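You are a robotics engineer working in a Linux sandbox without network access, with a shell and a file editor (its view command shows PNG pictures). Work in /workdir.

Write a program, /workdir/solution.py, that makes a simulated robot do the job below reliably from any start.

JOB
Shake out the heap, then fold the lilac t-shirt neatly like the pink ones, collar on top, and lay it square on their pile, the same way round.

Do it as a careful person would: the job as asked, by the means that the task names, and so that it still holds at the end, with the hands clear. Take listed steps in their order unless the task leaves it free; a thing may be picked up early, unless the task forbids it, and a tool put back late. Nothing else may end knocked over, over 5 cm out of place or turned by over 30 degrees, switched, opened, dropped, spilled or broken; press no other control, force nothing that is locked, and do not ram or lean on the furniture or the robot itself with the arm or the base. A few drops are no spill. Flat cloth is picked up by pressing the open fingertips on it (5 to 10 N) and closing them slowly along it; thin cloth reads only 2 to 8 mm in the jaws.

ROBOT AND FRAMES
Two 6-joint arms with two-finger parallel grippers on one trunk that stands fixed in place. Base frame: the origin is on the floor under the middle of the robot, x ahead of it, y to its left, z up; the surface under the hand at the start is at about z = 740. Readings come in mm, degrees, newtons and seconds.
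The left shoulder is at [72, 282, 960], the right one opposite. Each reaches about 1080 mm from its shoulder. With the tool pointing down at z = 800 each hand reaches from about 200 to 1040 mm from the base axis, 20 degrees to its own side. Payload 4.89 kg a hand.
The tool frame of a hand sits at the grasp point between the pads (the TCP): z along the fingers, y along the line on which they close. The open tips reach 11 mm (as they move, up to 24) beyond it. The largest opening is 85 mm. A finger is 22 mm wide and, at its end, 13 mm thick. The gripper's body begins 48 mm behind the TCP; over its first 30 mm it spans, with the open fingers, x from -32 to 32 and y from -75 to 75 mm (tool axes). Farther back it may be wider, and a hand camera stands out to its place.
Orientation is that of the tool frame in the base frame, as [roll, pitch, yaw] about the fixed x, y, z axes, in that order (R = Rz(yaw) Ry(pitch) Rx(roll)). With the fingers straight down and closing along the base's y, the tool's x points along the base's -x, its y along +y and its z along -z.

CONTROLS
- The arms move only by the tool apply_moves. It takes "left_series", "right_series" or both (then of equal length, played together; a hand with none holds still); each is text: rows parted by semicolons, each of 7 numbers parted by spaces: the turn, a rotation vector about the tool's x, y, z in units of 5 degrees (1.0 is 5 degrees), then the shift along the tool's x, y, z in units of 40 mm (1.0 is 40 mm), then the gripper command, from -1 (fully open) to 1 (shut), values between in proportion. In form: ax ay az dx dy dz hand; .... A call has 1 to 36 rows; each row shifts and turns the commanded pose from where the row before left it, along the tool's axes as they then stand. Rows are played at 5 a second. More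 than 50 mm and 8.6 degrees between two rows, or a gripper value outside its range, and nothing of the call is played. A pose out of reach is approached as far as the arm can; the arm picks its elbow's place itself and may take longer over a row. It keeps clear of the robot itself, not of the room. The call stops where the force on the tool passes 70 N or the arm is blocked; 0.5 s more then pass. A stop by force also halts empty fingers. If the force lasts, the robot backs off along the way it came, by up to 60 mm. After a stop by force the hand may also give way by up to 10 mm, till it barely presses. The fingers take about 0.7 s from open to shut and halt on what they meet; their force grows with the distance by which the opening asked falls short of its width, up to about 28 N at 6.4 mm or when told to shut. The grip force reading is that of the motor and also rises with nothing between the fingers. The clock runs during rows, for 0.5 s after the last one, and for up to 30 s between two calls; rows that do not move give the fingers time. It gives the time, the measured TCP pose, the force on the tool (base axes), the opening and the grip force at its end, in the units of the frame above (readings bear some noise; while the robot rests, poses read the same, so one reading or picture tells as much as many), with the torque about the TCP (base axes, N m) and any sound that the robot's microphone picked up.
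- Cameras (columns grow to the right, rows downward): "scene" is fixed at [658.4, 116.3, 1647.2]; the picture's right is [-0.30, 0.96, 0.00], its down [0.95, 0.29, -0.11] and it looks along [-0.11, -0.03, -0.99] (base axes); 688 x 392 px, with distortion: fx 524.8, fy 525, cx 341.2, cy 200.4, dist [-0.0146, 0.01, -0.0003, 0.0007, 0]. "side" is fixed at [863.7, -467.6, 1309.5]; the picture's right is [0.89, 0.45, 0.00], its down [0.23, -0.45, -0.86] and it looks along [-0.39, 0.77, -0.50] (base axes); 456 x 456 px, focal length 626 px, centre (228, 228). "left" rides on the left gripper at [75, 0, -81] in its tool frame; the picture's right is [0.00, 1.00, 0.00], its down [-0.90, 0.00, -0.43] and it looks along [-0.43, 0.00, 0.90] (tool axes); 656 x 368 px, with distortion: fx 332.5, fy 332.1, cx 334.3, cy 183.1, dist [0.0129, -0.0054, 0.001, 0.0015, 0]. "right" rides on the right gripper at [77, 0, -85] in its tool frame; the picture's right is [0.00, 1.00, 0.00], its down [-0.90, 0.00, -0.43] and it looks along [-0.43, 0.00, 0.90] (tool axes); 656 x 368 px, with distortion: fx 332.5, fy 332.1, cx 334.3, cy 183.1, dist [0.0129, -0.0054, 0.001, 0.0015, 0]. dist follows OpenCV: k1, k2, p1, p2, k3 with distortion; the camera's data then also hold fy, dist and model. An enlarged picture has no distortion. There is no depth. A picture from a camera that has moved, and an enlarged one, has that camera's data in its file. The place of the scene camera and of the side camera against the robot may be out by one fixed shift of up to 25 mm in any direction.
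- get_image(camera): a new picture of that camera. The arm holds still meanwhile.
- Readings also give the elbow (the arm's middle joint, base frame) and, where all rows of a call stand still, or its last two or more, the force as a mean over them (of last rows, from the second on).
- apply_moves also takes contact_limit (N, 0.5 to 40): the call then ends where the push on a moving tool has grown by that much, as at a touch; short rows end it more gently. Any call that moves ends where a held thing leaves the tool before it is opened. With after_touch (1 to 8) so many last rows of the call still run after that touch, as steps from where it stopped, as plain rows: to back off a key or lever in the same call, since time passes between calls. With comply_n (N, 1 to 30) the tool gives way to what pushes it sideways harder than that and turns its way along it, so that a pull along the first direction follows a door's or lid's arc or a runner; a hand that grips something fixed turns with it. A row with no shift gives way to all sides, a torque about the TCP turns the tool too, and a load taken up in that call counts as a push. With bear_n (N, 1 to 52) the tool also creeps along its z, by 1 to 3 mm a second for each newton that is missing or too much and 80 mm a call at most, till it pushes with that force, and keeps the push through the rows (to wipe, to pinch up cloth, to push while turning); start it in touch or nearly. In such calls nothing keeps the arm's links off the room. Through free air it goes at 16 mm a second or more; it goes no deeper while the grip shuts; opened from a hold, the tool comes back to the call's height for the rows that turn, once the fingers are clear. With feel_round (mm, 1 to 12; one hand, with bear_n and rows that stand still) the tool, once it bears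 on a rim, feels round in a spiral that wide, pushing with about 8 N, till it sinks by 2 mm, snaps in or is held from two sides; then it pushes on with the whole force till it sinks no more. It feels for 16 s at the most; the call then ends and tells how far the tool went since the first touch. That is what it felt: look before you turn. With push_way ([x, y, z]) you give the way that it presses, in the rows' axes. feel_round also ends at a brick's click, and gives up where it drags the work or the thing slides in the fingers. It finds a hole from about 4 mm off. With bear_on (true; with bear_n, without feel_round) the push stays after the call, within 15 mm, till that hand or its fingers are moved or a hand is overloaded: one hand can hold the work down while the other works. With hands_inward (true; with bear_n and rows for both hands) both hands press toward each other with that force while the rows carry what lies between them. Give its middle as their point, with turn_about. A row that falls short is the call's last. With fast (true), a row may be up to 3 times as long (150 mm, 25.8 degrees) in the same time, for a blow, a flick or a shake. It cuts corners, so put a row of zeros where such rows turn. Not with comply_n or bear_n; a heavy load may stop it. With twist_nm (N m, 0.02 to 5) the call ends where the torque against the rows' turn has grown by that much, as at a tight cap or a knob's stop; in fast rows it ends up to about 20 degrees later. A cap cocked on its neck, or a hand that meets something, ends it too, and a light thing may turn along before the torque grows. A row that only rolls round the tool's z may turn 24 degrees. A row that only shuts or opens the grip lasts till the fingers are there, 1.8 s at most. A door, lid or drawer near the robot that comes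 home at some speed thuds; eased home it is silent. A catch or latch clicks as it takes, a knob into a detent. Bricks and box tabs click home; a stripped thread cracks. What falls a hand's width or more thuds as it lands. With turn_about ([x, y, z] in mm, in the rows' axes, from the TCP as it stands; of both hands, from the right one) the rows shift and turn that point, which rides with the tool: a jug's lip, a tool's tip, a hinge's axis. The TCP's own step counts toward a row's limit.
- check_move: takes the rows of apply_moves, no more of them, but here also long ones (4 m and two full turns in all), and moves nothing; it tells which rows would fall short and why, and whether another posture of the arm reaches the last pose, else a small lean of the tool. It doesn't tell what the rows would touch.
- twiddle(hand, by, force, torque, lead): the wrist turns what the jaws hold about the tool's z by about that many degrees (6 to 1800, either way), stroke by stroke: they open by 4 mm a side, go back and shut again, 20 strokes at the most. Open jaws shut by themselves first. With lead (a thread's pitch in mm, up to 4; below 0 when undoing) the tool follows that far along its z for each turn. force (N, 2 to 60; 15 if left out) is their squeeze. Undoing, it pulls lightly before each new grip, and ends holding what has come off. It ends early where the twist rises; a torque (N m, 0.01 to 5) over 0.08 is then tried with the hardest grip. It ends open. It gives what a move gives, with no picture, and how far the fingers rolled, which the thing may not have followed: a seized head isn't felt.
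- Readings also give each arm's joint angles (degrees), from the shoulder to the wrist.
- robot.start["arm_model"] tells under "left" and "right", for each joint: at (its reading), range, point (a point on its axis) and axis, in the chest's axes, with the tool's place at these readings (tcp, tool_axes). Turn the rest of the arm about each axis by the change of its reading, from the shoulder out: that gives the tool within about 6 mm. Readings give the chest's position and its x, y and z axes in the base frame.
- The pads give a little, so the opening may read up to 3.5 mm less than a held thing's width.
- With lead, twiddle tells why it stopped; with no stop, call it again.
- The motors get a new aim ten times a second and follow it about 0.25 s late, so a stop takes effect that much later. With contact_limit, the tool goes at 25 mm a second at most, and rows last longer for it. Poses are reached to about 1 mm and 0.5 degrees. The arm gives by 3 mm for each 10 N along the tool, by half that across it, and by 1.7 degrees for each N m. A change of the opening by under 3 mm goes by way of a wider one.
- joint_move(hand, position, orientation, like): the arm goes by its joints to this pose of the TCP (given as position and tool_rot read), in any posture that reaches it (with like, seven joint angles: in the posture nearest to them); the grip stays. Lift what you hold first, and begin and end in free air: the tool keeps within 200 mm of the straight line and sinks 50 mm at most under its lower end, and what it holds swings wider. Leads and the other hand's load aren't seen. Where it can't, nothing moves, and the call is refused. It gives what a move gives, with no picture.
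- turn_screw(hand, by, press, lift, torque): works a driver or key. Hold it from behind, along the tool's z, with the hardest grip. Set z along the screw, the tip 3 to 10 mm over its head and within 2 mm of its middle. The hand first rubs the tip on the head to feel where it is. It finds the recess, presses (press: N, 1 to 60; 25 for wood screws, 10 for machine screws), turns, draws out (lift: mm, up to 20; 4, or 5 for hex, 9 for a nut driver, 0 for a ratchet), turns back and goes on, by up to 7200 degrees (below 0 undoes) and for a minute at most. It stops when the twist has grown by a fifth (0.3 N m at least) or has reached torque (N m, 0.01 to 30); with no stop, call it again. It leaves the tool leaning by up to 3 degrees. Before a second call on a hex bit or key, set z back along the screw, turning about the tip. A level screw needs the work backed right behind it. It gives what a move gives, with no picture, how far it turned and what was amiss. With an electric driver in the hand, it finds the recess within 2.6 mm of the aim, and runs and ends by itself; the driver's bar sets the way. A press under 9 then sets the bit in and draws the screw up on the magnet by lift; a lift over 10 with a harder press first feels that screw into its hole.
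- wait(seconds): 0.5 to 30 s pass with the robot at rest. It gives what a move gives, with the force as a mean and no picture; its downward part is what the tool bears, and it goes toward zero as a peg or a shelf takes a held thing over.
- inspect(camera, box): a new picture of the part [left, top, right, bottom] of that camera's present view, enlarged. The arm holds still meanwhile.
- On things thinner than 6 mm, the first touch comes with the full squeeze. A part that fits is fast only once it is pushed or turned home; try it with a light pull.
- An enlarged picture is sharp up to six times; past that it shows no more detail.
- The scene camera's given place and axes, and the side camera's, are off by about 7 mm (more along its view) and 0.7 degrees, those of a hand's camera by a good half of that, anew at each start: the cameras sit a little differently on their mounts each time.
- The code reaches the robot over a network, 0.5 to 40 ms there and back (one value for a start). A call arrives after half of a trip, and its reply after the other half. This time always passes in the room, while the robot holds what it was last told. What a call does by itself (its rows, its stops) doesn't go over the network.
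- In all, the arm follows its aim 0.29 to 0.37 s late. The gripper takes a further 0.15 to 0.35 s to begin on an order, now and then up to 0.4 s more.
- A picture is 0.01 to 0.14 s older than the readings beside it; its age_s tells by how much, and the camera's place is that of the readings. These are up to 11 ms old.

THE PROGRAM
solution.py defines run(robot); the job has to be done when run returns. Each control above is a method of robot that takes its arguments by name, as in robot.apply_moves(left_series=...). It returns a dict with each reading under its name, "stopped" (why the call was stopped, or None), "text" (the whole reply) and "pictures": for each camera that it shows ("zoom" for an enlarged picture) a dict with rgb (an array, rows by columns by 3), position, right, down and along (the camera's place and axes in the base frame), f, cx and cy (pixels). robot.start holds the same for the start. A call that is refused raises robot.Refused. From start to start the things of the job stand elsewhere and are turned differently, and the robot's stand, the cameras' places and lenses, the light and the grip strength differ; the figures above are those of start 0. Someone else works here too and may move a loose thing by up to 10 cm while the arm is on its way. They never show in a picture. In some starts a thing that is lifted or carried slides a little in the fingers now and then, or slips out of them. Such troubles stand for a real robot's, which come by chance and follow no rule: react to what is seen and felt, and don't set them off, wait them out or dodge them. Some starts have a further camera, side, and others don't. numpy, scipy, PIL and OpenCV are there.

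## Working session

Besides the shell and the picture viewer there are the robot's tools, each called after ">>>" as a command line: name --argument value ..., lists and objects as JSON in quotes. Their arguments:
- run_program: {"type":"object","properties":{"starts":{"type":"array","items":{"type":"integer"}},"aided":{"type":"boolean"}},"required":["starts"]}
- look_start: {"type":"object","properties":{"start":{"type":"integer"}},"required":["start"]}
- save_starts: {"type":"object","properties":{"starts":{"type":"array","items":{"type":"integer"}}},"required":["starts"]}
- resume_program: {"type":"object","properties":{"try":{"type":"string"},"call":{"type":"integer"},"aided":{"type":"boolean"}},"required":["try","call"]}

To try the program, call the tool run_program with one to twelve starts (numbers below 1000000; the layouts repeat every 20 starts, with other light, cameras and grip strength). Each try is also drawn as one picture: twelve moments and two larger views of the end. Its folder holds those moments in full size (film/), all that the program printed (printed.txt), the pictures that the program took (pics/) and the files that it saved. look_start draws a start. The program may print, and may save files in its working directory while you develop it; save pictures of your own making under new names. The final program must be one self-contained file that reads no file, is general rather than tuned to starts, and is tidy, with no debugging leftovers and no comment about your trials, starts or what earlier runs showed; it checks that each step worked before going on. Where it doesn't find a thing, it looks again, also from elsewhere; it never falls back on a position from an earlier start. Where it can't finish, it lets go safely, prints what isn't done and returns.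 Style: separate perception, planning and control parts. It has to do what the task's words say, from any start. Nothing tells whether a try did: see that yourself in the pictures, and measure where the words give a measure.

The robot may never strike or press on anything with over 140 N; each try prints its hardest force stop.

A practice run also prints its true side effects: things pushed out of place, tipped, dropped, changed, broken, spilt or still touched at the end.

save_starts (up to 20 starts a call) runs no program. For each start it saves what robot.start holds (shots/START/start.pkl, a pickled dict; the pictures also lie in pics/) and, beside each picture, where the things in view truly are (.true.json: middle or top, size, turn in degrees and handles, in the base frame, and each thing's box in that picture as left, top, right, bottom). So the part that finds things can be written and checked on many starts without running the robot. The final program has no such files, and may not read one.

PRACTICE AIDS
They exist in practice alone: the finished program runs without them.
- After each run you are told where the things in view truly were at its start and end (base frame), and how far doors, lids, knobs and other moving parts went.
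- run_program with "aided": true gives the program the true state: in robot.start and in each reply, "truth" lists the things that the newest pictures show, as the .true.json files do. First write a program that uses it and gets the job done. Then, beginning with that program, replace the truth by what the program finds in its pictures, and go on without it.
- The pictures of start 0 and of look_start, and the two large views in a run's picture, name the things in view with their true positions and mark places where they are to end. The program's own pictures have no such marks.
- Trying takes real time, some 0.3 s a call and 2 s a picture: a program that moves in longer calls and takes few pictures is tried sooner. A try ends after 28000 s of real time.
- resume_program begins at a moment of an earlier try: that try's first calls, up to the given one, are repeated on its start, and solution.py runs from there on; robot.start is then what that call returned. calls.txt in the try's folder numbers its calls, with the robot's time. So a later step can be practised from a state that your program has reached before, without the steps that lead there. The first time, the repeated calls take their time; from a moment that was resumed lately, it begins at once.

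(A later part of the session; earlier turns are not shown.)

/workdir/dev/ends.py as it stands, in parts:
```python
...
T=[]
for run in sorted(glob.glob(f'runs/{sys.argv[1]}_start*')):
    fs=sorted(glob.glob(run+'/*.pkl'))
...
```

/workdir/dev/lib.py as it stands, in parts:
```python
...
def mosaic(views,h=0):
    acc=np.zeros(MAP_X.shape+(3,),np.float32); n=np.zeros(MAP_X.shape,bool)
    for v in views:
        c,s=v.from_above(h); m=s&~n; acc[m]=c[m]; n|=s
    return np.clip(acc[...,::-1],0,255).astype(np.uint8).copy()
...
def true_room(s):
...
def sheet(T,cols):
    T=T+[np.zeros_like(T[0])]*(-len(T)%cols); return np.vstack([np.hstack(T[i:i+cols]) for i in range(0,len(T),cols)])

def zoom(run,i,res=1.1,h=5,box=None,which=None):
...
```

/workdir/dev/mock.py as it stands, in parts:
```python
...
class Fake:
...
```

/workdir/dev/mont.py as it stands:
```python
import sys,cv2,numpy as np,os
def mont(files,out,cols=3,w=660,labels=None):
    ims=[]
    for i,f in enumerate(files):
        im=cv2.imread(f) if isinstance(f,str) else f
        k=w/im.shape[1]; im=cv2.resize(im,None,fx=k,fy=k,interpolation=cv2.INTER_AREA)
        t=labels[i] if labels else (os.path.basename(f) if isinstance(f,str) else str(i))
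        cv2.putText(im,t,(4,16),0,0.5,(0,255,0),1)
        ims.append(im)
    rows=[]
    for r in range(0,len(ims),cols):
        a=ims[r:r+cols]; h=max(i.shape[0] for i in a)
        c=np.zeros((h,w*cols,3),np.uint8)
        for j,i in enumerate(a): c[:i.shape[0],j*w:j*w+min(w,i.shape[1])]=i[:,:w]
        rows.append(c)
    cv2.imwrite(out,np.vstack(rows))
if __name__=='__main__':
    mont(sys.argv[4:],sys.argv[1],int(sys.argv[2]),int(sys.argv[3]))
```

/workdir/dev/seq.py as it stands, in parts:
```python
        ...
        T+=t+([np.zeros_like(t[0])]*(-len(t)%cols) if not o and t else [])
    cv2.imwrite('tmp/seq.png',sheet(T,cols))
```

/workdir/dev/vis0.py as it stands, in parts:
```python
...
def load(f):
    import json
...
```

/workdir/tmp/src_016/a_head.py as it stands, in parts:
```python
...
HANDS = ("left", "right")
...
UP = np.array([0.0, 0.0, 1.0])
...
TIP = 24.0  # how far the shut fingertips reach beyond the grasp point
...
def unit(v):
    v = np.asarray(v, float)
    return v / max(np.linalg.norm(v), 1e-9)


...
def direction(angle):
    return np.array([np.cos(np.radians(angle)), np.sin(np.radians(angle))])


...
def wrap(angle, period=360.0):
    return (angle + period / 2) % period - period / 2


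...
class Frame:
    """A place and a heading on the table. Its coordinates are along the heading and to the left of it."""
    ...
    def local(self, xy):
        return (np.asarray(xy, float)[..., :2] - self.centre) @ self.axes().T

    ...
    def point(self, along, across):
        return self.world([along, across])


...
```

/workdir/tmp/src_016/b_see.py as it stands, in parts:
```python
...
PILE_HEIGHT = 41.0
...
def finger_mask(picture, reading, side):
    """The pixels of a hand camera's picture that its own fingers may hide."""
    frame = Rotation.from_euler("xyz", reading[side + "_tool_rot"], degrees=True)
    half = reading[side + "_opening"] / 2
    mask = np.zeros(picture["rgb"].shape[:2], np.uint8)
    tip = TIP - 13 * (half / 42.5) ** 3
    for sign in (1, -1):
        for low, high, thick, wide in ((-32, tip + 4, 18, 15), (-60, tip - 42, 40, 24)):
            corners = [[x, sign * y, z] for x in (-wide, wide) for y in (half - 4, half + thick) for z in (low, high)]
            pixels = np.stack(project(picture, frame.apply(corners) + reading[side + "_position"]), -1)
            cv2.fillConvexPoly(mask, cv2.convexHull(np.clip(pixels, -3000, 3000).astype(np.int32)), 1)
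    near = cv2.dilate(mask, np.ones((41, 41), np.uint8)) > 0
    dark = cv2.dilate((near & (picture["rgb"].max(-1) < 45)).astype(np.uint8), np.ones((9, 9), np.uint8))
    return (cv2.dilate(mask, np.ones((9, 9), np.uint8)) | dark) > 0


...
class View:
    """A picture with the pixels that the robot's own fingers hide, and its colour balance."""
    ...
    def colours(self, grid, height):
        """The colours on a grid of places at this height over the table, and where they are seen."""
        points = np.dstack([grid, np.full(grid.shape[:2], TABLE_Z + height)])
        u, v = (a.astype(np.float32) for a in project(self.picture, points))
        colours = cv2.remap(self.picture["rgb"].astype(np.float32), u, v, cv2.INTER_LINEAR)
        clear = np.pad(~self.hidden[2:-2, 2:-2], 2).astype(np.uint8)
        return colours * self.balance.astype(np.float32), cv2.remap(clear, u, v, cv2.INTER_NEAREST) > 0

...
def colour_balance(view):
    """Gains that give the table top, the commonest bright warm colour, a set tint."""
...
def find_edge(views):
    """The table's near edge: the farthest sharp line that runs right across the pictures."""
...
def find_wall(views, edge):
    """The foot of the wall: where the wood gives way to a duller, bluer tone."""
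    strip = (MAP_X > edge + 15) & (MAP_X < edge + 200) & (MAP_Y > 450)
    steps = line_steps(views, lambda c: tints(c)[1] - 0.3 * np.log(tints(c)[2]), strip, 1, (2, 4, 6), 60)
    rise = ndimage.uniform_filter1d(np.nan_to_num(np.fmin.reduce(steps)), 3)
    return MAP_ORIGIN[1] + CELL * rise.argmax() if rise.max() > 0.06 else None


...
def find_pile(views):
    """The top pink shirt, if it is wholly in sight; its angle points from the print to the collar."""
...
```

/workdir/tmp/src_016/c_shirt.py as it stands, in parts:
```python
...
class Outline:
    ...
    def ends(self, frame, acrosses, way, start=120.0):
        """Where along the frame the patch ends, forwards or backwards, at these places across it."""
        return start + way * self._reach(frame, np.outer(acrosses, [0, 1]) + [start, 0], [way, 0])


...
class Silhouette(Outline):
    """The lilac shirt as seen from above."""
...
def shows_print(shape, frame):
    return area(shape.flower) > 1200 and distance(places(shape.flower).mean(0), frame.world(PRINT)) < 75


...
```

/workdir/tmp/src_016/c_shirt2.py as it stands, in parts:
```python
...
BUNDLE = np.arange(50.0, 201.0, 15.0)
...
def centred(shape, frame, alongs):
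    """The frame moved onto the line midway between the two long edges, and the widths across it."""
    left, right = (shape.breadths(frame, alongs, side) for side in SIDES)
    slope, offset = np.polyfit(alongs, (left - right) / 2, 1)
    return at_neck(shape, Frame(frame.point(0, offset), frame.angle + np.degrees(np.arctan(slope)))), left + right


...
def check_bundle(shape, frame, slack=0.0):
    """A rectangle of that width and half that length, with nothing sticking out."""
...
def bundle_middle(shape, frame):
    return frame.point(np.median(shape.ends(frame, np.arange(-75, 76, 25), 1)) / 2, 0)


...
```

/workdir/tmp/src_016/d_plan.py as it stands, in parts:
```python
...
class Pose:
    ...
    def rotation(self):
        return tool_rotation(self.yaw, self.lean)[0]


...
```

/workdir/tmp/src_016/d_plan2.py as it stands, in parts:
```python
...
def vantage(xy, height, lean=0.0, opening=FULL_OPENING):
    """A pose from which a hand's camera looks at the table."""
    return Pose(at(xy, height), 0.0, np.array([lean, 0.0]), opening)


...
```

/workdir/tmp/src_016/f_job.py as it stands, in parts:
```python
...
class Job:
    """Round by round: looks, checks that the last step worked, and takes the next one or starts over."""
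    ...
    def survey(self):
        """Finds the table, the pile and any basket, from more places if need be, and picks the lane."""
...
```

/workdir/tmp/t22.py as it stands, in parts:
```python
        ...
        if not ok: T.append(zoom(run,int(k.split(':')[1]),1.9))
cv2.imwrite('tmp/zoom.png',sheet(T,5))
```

View /workdir/runs/016_start11077/film.png

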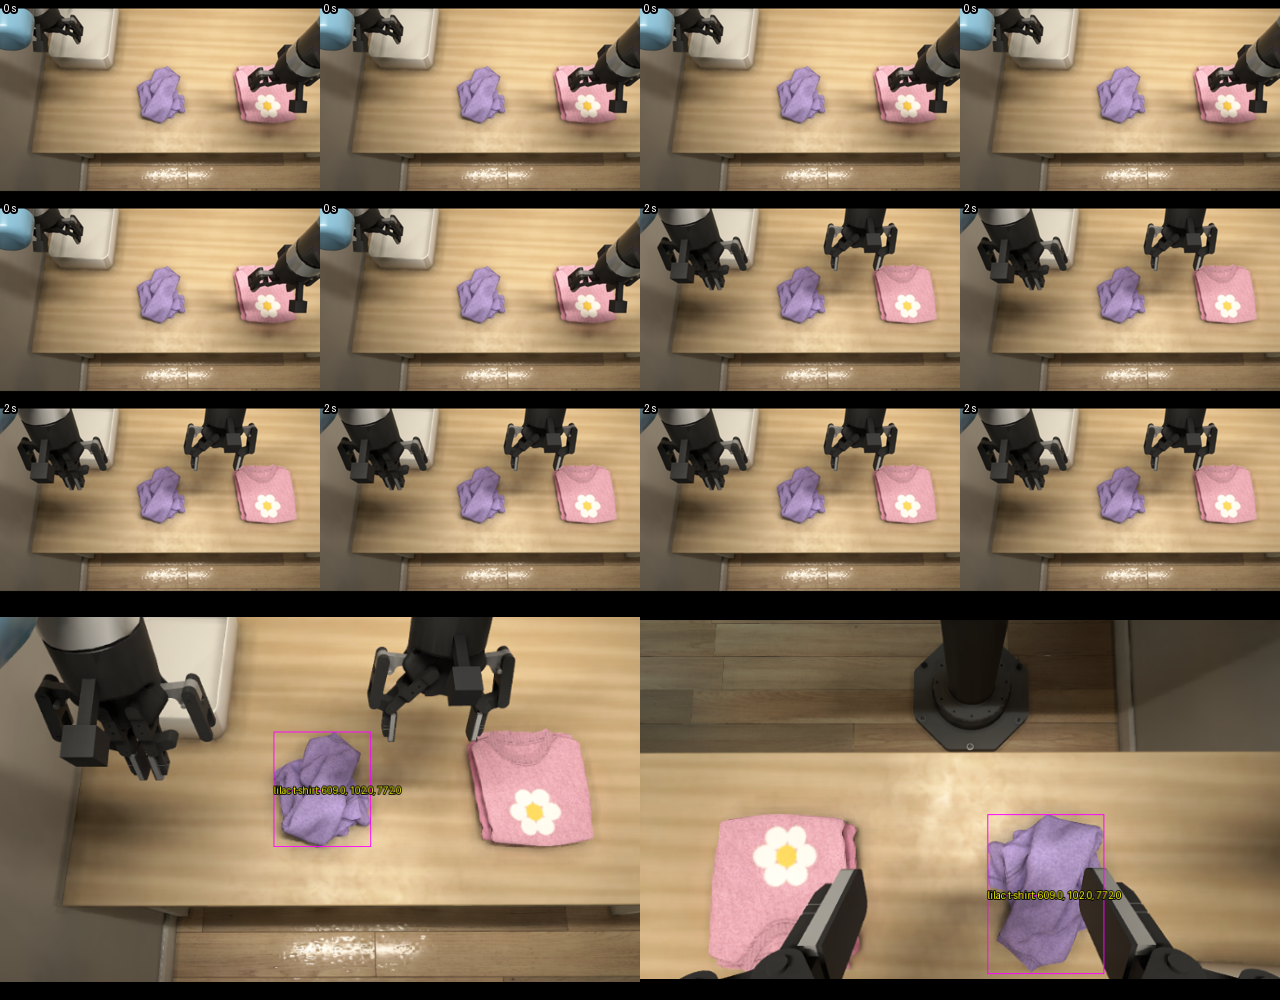

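```bash
cd /workdir && cat runs/016_start11077/pics/003_left.json; echo; cat > dev/resurvey.py <<'E'
exec(open('dev/mock.py').read().split("def fake_shape")[0])
import json
def loadpic(f):
    p=json.load(open(f[:-4]+'.json')); p={k:(np.array(v) if isinstance(v,list) else v) for k,v in p.items()}; p['rgb']=cv2.imread(f)[...,::-1].copy(); return p
if __name__=='__main__':
    run=sys.argv[1]; n=int(run.split('start')[1]); rb=Fake(n)
    pics=[f for f in sorted(glob.glob(run+'/pics/*.png')) if not os.path.basename(f).startswith('000')]
    def get_image(camera): f=pics.pop(0); assert camera in f; return {'pictures':{camera:loadpic(f)}}
    rb.get_image=get_image
    J=Job(rb); V=[]; lk=J.hands.look
    J.hands.look=lambda s:(V.append(lk(s)),V[-1])[1]
    try: J.survey()
    except Exception: traceback.print_exc()
    print(J.room, true_room(n)); e=find_edge(V); print('edge',e,'wall',e and find_wall(V,e))
    cv2.imwrite('tmp/z.png',np.hstack([mosaic([v])[::-1,::-1] for v in V]))
E
python3 dev/resurvey.py runs/016_start11077
```

```text
{"position": [453.9, 279.7, 1309.7], "right": [0.0021, 1.0, 0.0034], "down": [0.9955, -0.0024, 0.0947], "along": [0.0947, 0.0032, -0.9955], "f": 332.5, "cx": 334.3, "cy": 183.1, "fy": 332.1, "dist": [0.0129, -0.0054, 0.001, 0.0015, 0], "model": "radial", "age_s": 0.023}
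Room(edge=300.0, wall=580.0, pile=None, basket=None) Room(edge=400, wall=592.0, pile=Box(centre=array([ 620., -298.]), angle=2.0, length=250, width=225, height=41), basket=Box(centre=array([884., 407.]), angle=177.0, length=300, width=230, height=100))
edge None wall NoneTraceback (most recent call last):
  File "/workdir/dev/resurvey.py", line 12, in <module>
    try: J.survey()
         ~~~~~~~~^^
  File "/workdir/src/f_job.py", line 55, in survey
    views = self.find_table()
  File "/workdir/src/f_job.py", line 44, in find_table
    views += self.look_from(left=vantage((x, 280), 440, -20, 10), right=vantage((x + 50, -20), 390, -30))
             ~~~~~~~~~~~~~~^^^^^^^^^^^^^^^^^^^^^^^^^^^^^^^^^^^^^^^^^^^^^^^^^^^^^^^^^^^^^^^^^^^^^^^^^^^^^^
  File "/workdir/src/f_job.py", line 37, in look_from
    self.hands.move({side: [now[side].raised(max(TABLE_Z + 150 - now[side].tip[2], 0), may_lean=True),
    ~~~~~~~~~~~~~~~^^^^^^^^^^^^^^^^^^^^^^^^^^^^^^^^^^^^^^^^^^^^^^^^^^^^^^^^^^^^^^^^^^^^^^^^^^^^^^^^^^^
                            replace(pose, may_lean=False)] for side, pose in poses.items()}, step=120)
                            ^^^^^^^^^^^^^^^^^^^^^^^^^^^^^^^^^^^^^^^^^^^^^^^^^^^^^^^^^^^^^^^^^^^^^^^^^^
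  File "/workdir/src/e_control.py", line 107, in move
    raise Unreachable("there is no clear way for the arms")
Unreachable: there is no clear way for the arms
```

View /workdir/tmp/z.png

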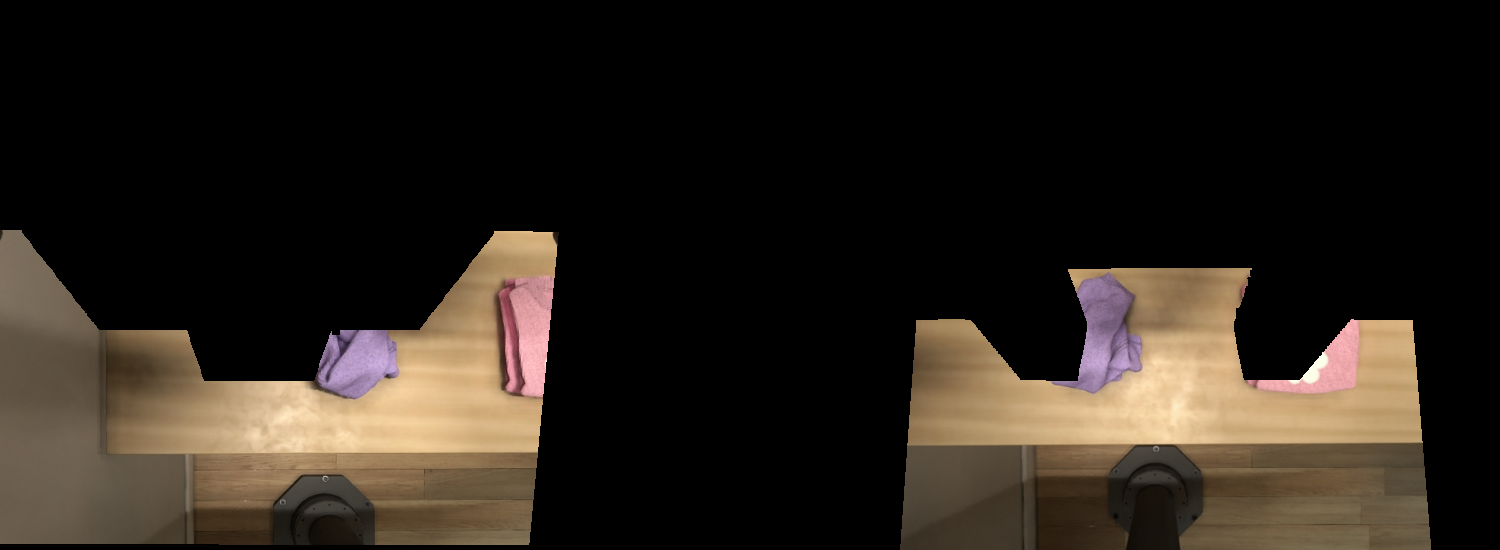

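```bash
cd /workdir && grep -n 'def true_room' -A14 dev/lib.py; cat > dev/edges.py <<'E'
exec(open('dev/resurvey.py').read().split("if __name__")[0])
def first_views(run,count=2):
    out=[]
    for f in [f for f in sorted(glob.glob(run+'/pics/*.png')) if not os.path.basename(f).startswith('000')][:count]:
        side='left' if 'left' in f else 'right'; k=len(out)
        pose=[vantage((490,280),440,-20,10),vantage((540,-20),390,-30)][k]; R=pose.rotation()
        rd={side+'_tool_rot':R.as_euler('xyz',degrees=True),side+'_position':pose.tip-TIP*R.apply(UP),side+'_opening':pose.opening}
        p=loadpic(f); v=View(p,finger_mask(p,rd,side)); out.append(replace(v,balance=colour_balance(v)))
    return out
if __name__=='__main__':
  R=[]
  for run in sorted(sum((glob.glob(f'runs/{b}_*') for b in sys.argv[1:]),[])):
    V=first_views(run); e=[find_edge([v,v]) for v in V]; n=int(run.split('start')[1])%20
    t=round(true_room(n).edge/50)*50; R.append([e[0]-t,e[1]-t]); print(run[5:],n,t,R[-1],find_wall(V,np.mean(e)),end=' | ' if len(R)%3 else '\n')
  R=np.array(R); print(); print(R.mean(0),R.std(0),np.sort(np.abs(R[:,0]-R[:,1])))
E
python3 dev/edges.py 012 013 014 015 016
```

```text
48:def true_room(s):
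49-    things={}
50-    for f in glob.glob(f'/workdir/shots/{s}/pics/*.true.json'):
51-        for t in json.load(open(f))['things']: things[(t['name'],t.get('centre',[0,0,0])[2]>760)]=t
52-    p=things[('folded pink t-shirt',True)]; b=things.get(('white laundry basket',True)); h=[t for k,t in things.items() if 'lilac' in k[0]][0]
53-    edge=round((h['centre'][0]-232)/50)*50; wall=h['centre'][1]+490
54-    f=f'/workdir/runs/006_start{s}/01_room.pkl'; r=None
55-    if os.path.exists(f) and os.path.getsize(f): r=pickle.load(open(f,'rb')); edge,wall=r[:2]
56-    basket=Box(np.array(b['centre'][:2]),b['yaw'],300,230,100) if b else (Box(**r[3]) if r else Box(np.array([edge+400,wall-170.]),0,300,230,100))
57-    return Room(edge,wall,Box(np.array(p['centre'][:2]),p['yaw']+90,250,225,41),basket)
58-
59-import re
60-def room_of(d):
61-    r=d['room']; return Room(r['edge'],r['wall'],*(Box(**{k:v for k,v in r[n].items()}) if r[n] else None for n in('pile','basket')))
62-def steps(run):Traceback (most recent call last):
  File "/workdir/dev/edges.py", line 14, in <module>
    t=round(true_room(n).edge/50)*50; R.append([e[0]-t,e[1]-t]); print(run[5:],n,t,R[-1],find_wall(V,np.mean(e)),end=' | ' if len(R)%3 else '\n')
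                                                ~^^^
IndexError: list index out of range
```

```bash
cd /workdir && for d in runs/012_start20 runs/013_start5000 runs/014_start7012 runs/015_start41 runs/016_start2064; do echo $d $(ls $d/pics/*.png | wc -l) $(ls $d/pics | grep png | head -8); done; ls runs/013_start5000; cat dev/surv.py
```

```text
runs/012_start20 0
runs/013_start5000 12 000_left.png 000_right.png 000_scene.png 000_side.png 003_left.png 004_right.png 008_left.png 009_right.png
runs/014_start7012 12 000_left.png 000_right.png 000_scene.png 000_side.png 003_left.png 004_right.png 007_left.png 008_right.png
runs/015_start41 63 000_left.png 000_right.png 000_scene.png 000_side.png 003_left.png 004_right.png 007_left.png 008_right.png
runs/016_start2064 70 000_left.png 000_right.png 000_scene.png 000_side.png 003_left.png 004_right.png 007_left.png 008_right.png
01_ov.pkl
calls.txt
film
film.png
log.txt
pics
printed.txt
solution.py

_fw=find_wall
def find_wall(views,edge):
    strip=(MAP_X>edge+15)&(MAP_X<edge+200)&(MAP_Y>450)
    steps=line_steps(views,lambda c:tints(c)[1]-0.3*np.log(tints(c)[2]),strip,1,(2,4,6),60)
    rise=ndimage.uniform_filter1d(np.nan_to_num(np.fmin.reduce(steps)),3); k=rise.argmax()
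    rest=rise.copy(); rest[max(k-15,0):k+16]=0
    print('wall %.2f/%.2f'%(rise.max(),rest.max()),end=' '); return _fw(views,edge)
def run(robot):
    rb=Spy(robot); J=Job(rb); _J.append(J); J.survey(); s=J.overview(); r=J.room
    print('edge',r.edge,'wall',r.wall,'pile',rnd(r.pile.centre),round(r.pile.angle-90),'basket',r.basket and rnd([*r.basket.centre,r.basket.length,r.basket.width]),'heap',rnd(s.middle),s.area,'t',round(rb.clock))ls: cannot access 'runs/012_start20/pics/*.png': No such file or directory
ls: cannot access 'runs/012_start20/pics': No such file or directory
```

```bash
cd /workdir && python3 dev/edges.py 013 014 015 016
```

```text
013_start5000 0 500 [-2.0, 4.0] 582.0 | 013_start5101 1 400 [-6.0, -2.0] 682.0 | 013_start5202 2 400 [0.0, -2.0] 586.0
013_start5303 3 350 [-6.0, 4.0] 642.0 | 013_start5404 4 450 [-6.0, -4.0] 642.0 | 013_start5505 5 400 [-8.0, -6.0] 592.0
013_start5606 6 450 [-8.0, 0.0] 588.0 | 013_start5707 7 450 [4.0, 2.0] 692.0 | 013_start5808 8 500 [-10.0, -2.0] 642.0
013_start5909 9 350 [-2.0, 0.0] 700.0 | 013_start6010 10 500 [-4.0, -2.0] 638.0 | 013_start6111 11 300 [-6.0, -8.0] 686.0
014_start7012 12 400 [0.0, 2.0] 590.0 | 014_start7113 13 400 [0.0, -2.0] 590.0 | 014_start7214 14 350 [-4.0, -8.0] 690.0
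014_start7315 15 500 [-6.0, 0.0] 586.0 | 014_start7416 16 450 [2.0, -4.0] 642.0 | 014_start7517 17 400 [-4.0, -4.0] 576.0
014_start7618 18 400 [-6.0, 2.0] 638.0 | 014_start7719 19 450 [4.0, 2.0] 634.0 | 014_start7800 0 500 [0.0, -2.0] 580.0
014_start7906 6 450 [-2.0, 0.0] 598.0 | 014_start8008 8 500 [-6.0, -6.0] 642.0 | 014_start8111 11 300 [-4.0, -4.0] 688.0
015_start40 0 500 [-4.0, -4.0] 588.0 | 015_start41 1 400 [-2.0, -4.0] 686.0 | 015_start43 3 350 [2.0, -4.0] 636.0
015_start45 5 400 [2.0, -10.0] 586.0 | 015_start46 6 450 [-6.0, 4.0] 590.0 | 015_start47 7 450 [-2.0, -4.0] 688.0
015_start48 8 500 [-8.0, 0.0] 630.0 | 015_start49 9 350 [-4.0, -4.0] 694.0 | 015_start52 12 400 [-2.0, 0.0] 586.0
015_start54 14 350 [-6.0, -8.0] 684.0 | 015_start56 16 450 [-2.0, -6.0] 636.0 | 015_start58 18 400 [2.0, 0.0] 632.0
016_start10075 15 500 [-2.0, -4.0] 590.0 | 016_start1062 2 400 [-4.0, -2.0] 590.0 | 016_start11077 17 400 [-8.0, 12.0] 586.0
016_start12079 19 450 [4.0, 4.0] 646.0 | 016_start13067 7 450 [-6.0, -4.0] 682.0 | 016_start14068 8 500 [-4.0, 2.0] 630.0
016_start15072 12 400 [4.0, -4.0] 584.0 | 016_start16061 1 400 [-4.0, -2.0] 694.0 | 016_start2064 4 450 [4.0, -4.0] 636.0
016_start3070 10 500 [-6.0, 0.0] 632.0 | 016_start4071 11 300 [2.0, -2.0] 690.0 | 016_start9073 13 400 [0.0, 0.0] 590.0

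[-2.70833333 -1.75      ] [3.75254543 3.88640794] [ 0.  0.  0.  0.  0.  0.  0.  2.  2.  2.  2.  2.  2.  2.  2.  2.  2.  2.
  2.  2.  2.  2.  2.  2.  2.  2.  2.  2.  4.  4.  4.  4.  6.  6.  6.  6.
  6.  6.  8.  8.  8.  8.  8.  8. 10. 10. 12. 20.]
```

```bash
cd /workdir && cat > dev/finalseq.py <<'E'
# python3 dev/finalseq.py 016 2064 ... : overview mosaics of a final-build run, from its pics
exec(open('dev/resurvey.py').read().split("if __name__")[0])
def view_of(f):
    side='left' if 'left' in f else 'right'; p=loadpic(f)
    y=unit(p['right']); z=unit(-0.43*p['down']+0.9*p['along']); z=unit(z-y*(y@z)); R=Rotation.from_matrix(np.c_[np.cross(y,z),y,z])
    rd={side+'_tool_rot':R.as_euler('xyz',degrees=True),side+'_position':p['position']-R.apply([76,0,-83]),side+'_opening':85}
    return View(p,finger_mask(p,rd,side))
def groups(run):
    fs=[f for f in sorted(glob.glob(run+'/pics/*.png'),key=lambda f:int(os.path.basename(f).split('_')[0])) if not os.path.basename(f).startswith('000')]
    G=[]
    for f in fs:
        k=int(os.path.basename(f).split('_')[0])
        if G and k-G[-1][-1][0]<=3: G[-1].append((k,f))
        else: G.append([(k,f)])
    return G
if __name__=='__main__':
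    T=[]; K=float(os.environ.get('K',0.5))
    for n in sys.argv[2:]:
        run=f'runs/{sys.argv[1]}_start{n}'
        for g in groups(run):
            V=[view_of(f) for k,f in g[-2:][::-1]+g[-4:-2]]
            im=mosaic(V,6)[20:400,80:560][::-1,::-1].copy(); im=cv2.resize(im,None,fx=K,fy=K,interpolation=cv2.INTER_AREA)
            cv2.putText(im,f'{n}:{g[-1][0]}',(3,14),0,0.5,(0,255,255),1); T.append(im)
    cv2.imwrite('tmp/seq.png',sheet(T,int(os.environ.get('C',8))))
E
python3 dev/finalseq.py 016 2064 10075; awk '{printf "%s:%s%s ", $1, substr($4,1,1), ($4=="get_image"?"":"")}' runs/016_start2064/calls.txt | sed 's/[0-9]*:\([ac]\) /\1/g' | fold -w 200
```

```text
ca3:g 4:g ca7:g 8:g ca11:g 12:g ca15:g 16:g cacaacaacaaca30:g 31:g ca34:g 35:g cacaacaacaaca49:g 50:g ca53:g 54:g cacaacaaacaaca69:g 70:g ca73:g 74:g cacaacaaacaaca89:g 90:g ca93:g 94:g caca99:g 100:g
 ca103:g 104:g cacaacacaaca117:g 118:g ca121:g 122:g cacaacaacaaca136:g 137:g ca140:g 141:g cacaacaacaaca155:g 156:g ca159:g 160:g cacaacaaacaaca175:g 176:g ca179:g 180:g cacaacaaacaaca195:g 196:g ca1
99:g 200:g cacaacaaacaaca215:g 216:g ca219:g 220:g cacaacaaca231:g 232:g ca235:g 236:g cacaacaaca247:g 248:g ca251:g 252:g cacaacaaca263:g 264:g ca267:g 268:g cacaacacaaca281:g 282:g 
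```

View /workdir/tmp/seq.png

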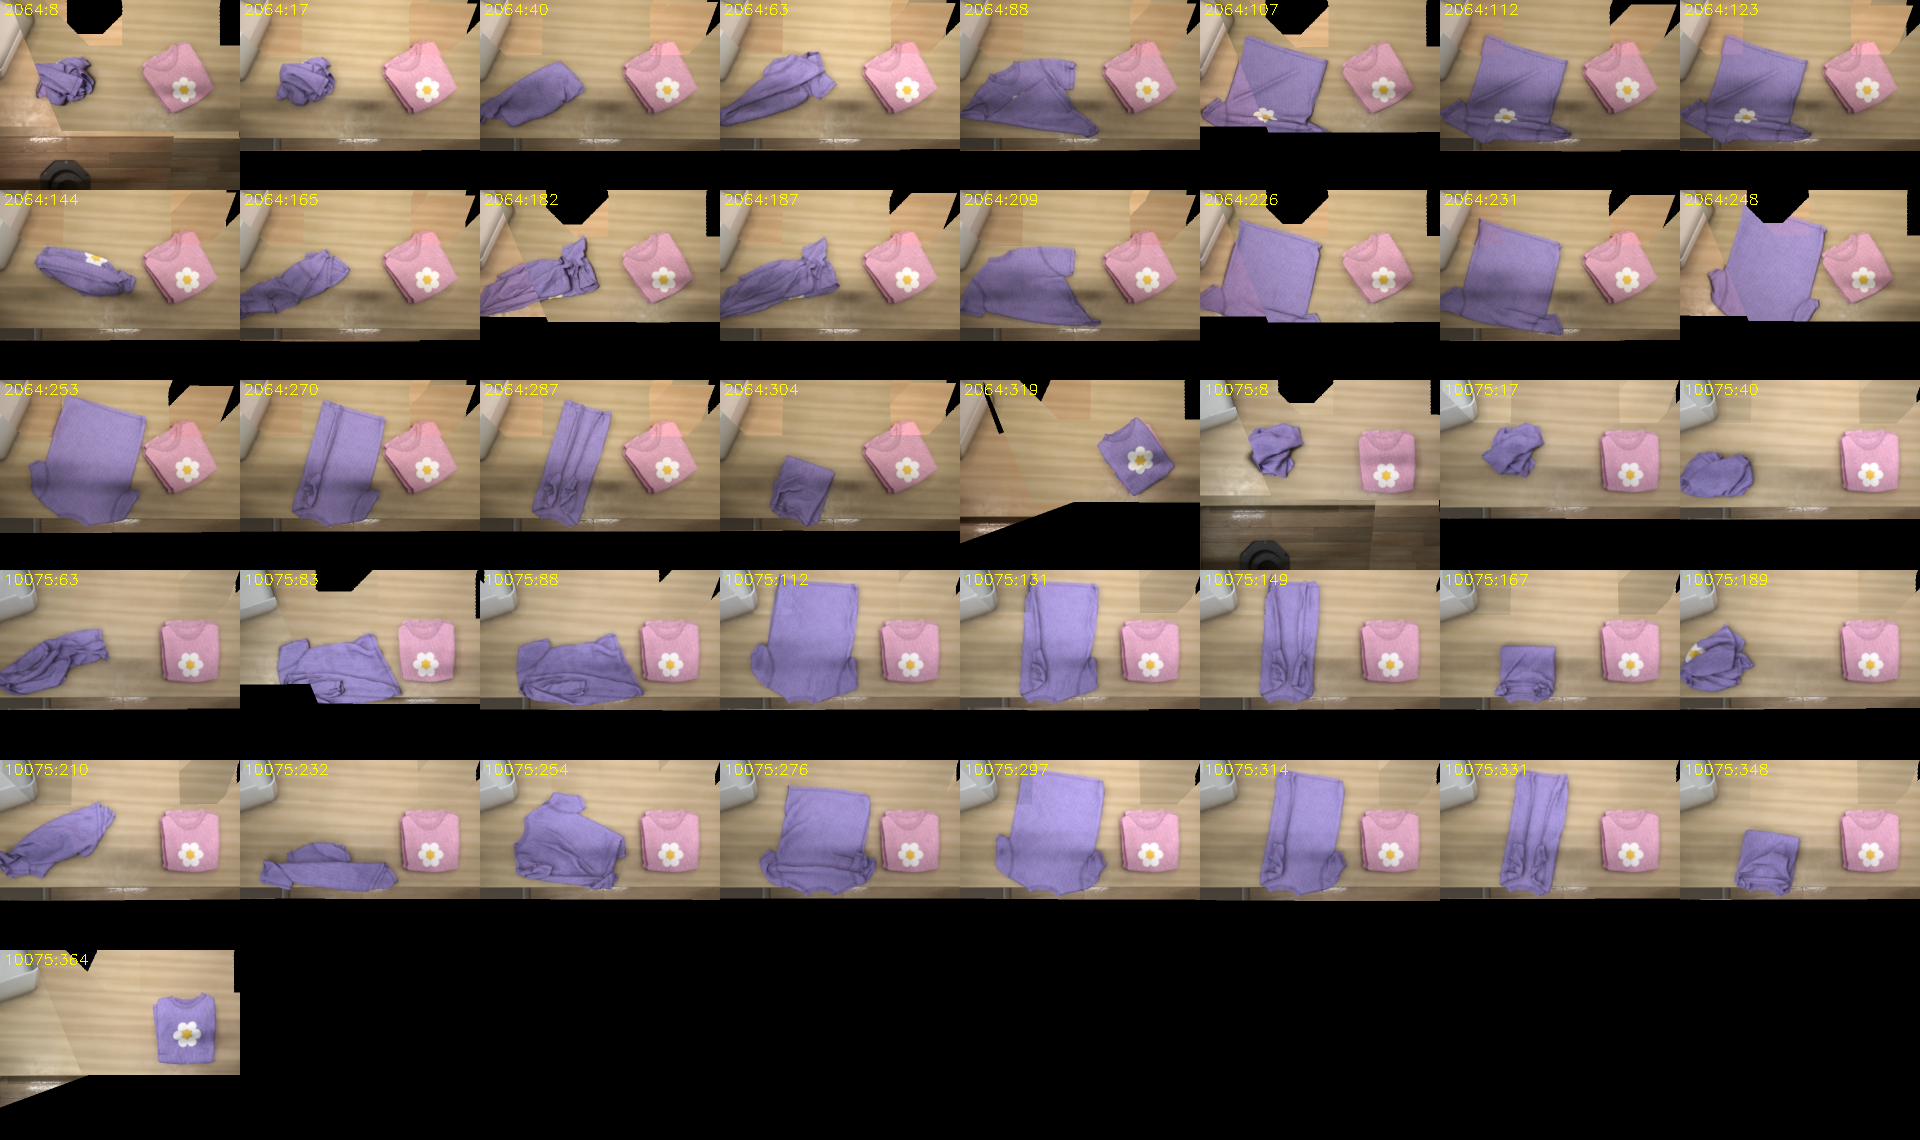

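```bash
cd /workdir && cat > dev/finalends.py <<'E'
# python3 dev/finalends.py 016 : last right-hand picture of each run from above, with measures against the pile's first sighting
exec(open('dev/finalseq.py').read().split("if __name__=='__main__':\n    T")[0])
T=[]
for run in sorted(glob.glob(f'runs/{sys.argv[1]}_start*'),key=lambda r:int(r.split('start')[1])):
    fs=[f for g in groups(run) for k,f in g if 'right' in f]
    if len(fs)<4: continue
    bal=colour_balance(view_of(fs[0])); V=[replace(view_of(f),balance=bal) for f in fs]
    pile=next(p for p in (find_pile([v]) for v in V[1:]) if p); sh=Silhouette(V[-1:],PILE_HEIGHT+16)
    F,w=centred(sh,Frame(sh.middle+120*direction(pile.angle),pile.angle+180),BUNDLE); L=sh.ends(F,np.arange(-75,76,25),1)
    print(run[5:],'size %d x %d (pink %d x %d)'%(np.median(w),np.median(L),pile.width,pile.length),'off',np.round(pile.local(bundle_middle(sh,F))),'skew %.1f'%wrap(F.angle+180-pile.angle),'print',shows_print(sh,F))
    k=1.2; g=np.arange(190,-190,-k); G=np.stack(np.meshgrid(g+pile.centre[0],g+pile.centre[1],indexing='ij'),-1)
    t=np.clip(V[-1].colours(G,55)[0][...,::-1],0,255).astype(np.uint8).copy()
    P=np.array([pile.point(a*pile.length/2,b*pile.width/2) for a,b in((1,1),(1,-1),(-1,-1),(-1,1))]); c=pile.centre
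    cv2.polylines(t,[np.c_[(c[1]+190-P[:,1])/k,(c[0]+190-P[:,0])/k].astype(int)],True,(0,255,0),1); cv2.putText(t,run.split('start')[1],(3,18),0,0.6,(0,255,255),2); T.append(t)
cv2.imwrite('tmp/zoom.png',sheet(T,4))
E
python3 dev/finalends.py 016; python3 - <<'E'
import sys; sys.argv=['x']
exec(open('dev/finalseq.py').read().split("if __name__=='__main__':\n    T")[0])
run='runs/016_start10075'; G=groups(run); bal={s:colour_balance(view_of([f for k,f in G[0] if s in f][0])) for s in HANDS}
for g in G:
    if g[-1][0] in (167,348):
        V=[replace(view_of(f),balance=bal['left' if 'left' in f else 'right']) for k,f in g[-2:]]; sh=Silhouette(V,18)
        F,w=centred(sh,Frame(sh.middle-[110,0],-5),BUNDLE); F,w=centred(sh,F,BUNDLE); print(w,sh.ends(F,np.arange(-75,76,25),1),sh.area,check_bundle(sh,F))
E
```

```text
016_start1062 size 203 x 230 (pink 198 x 223) off [ 9. -7.] skew -2.0 print True
016_start2064 size 189 x 230 (pink 204 x 222) off [4. 4.] skew 5.0 print True
016_start3070 size 209 x 232 (pink 206 x 226) off [ 8. -5.] skew 0.8 print True
016_start4071 size 202 x 227 (pink 201 x 222) off [ 5. -6.] skew 4.4 print True
016_start9073 size 195 x 229 (pink 199 x 220) off [4. 7.] skew 3.5 print True
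016_start10075 size 211 x 238 (pink 204 x 227) off [-2.  5.] skew 2.3 print True
016_start12079 size 201 x 224 (pink 200 x 223) off [13. -1.] skew 2.3 print True
016_start13067 size 187 x 229 (pink 200 x 219) off [5. 8.] skew 1.1 print True
016_start14068 size 212 x 236 (pink 204 x 225) off [13. -3.] skew 4.3 print True
016_start15072 size 207 x 230 (pink 202 x 224) off [  9. -11.] skew -3.6 print True
016_start16061 size 208 x 229 (pink 200 x 223) off [8. 2.] skew 1.2 print True
[211. 209. 209. 211. 210. 209. 207. 208. 207. 207. 208.] [211. 210. 212. 211. 210. 211. 209.] 42796.0 None
[213. 211. 210. 210. 209. 208. 209. 210. 210. 210. 212.] [234. 233. 233. 232. 230. 229. 226.] 46964.0 Frame(centre=array([477.30701761,  90.87438729]), angle=np.float64(-11.701608078716124))
```

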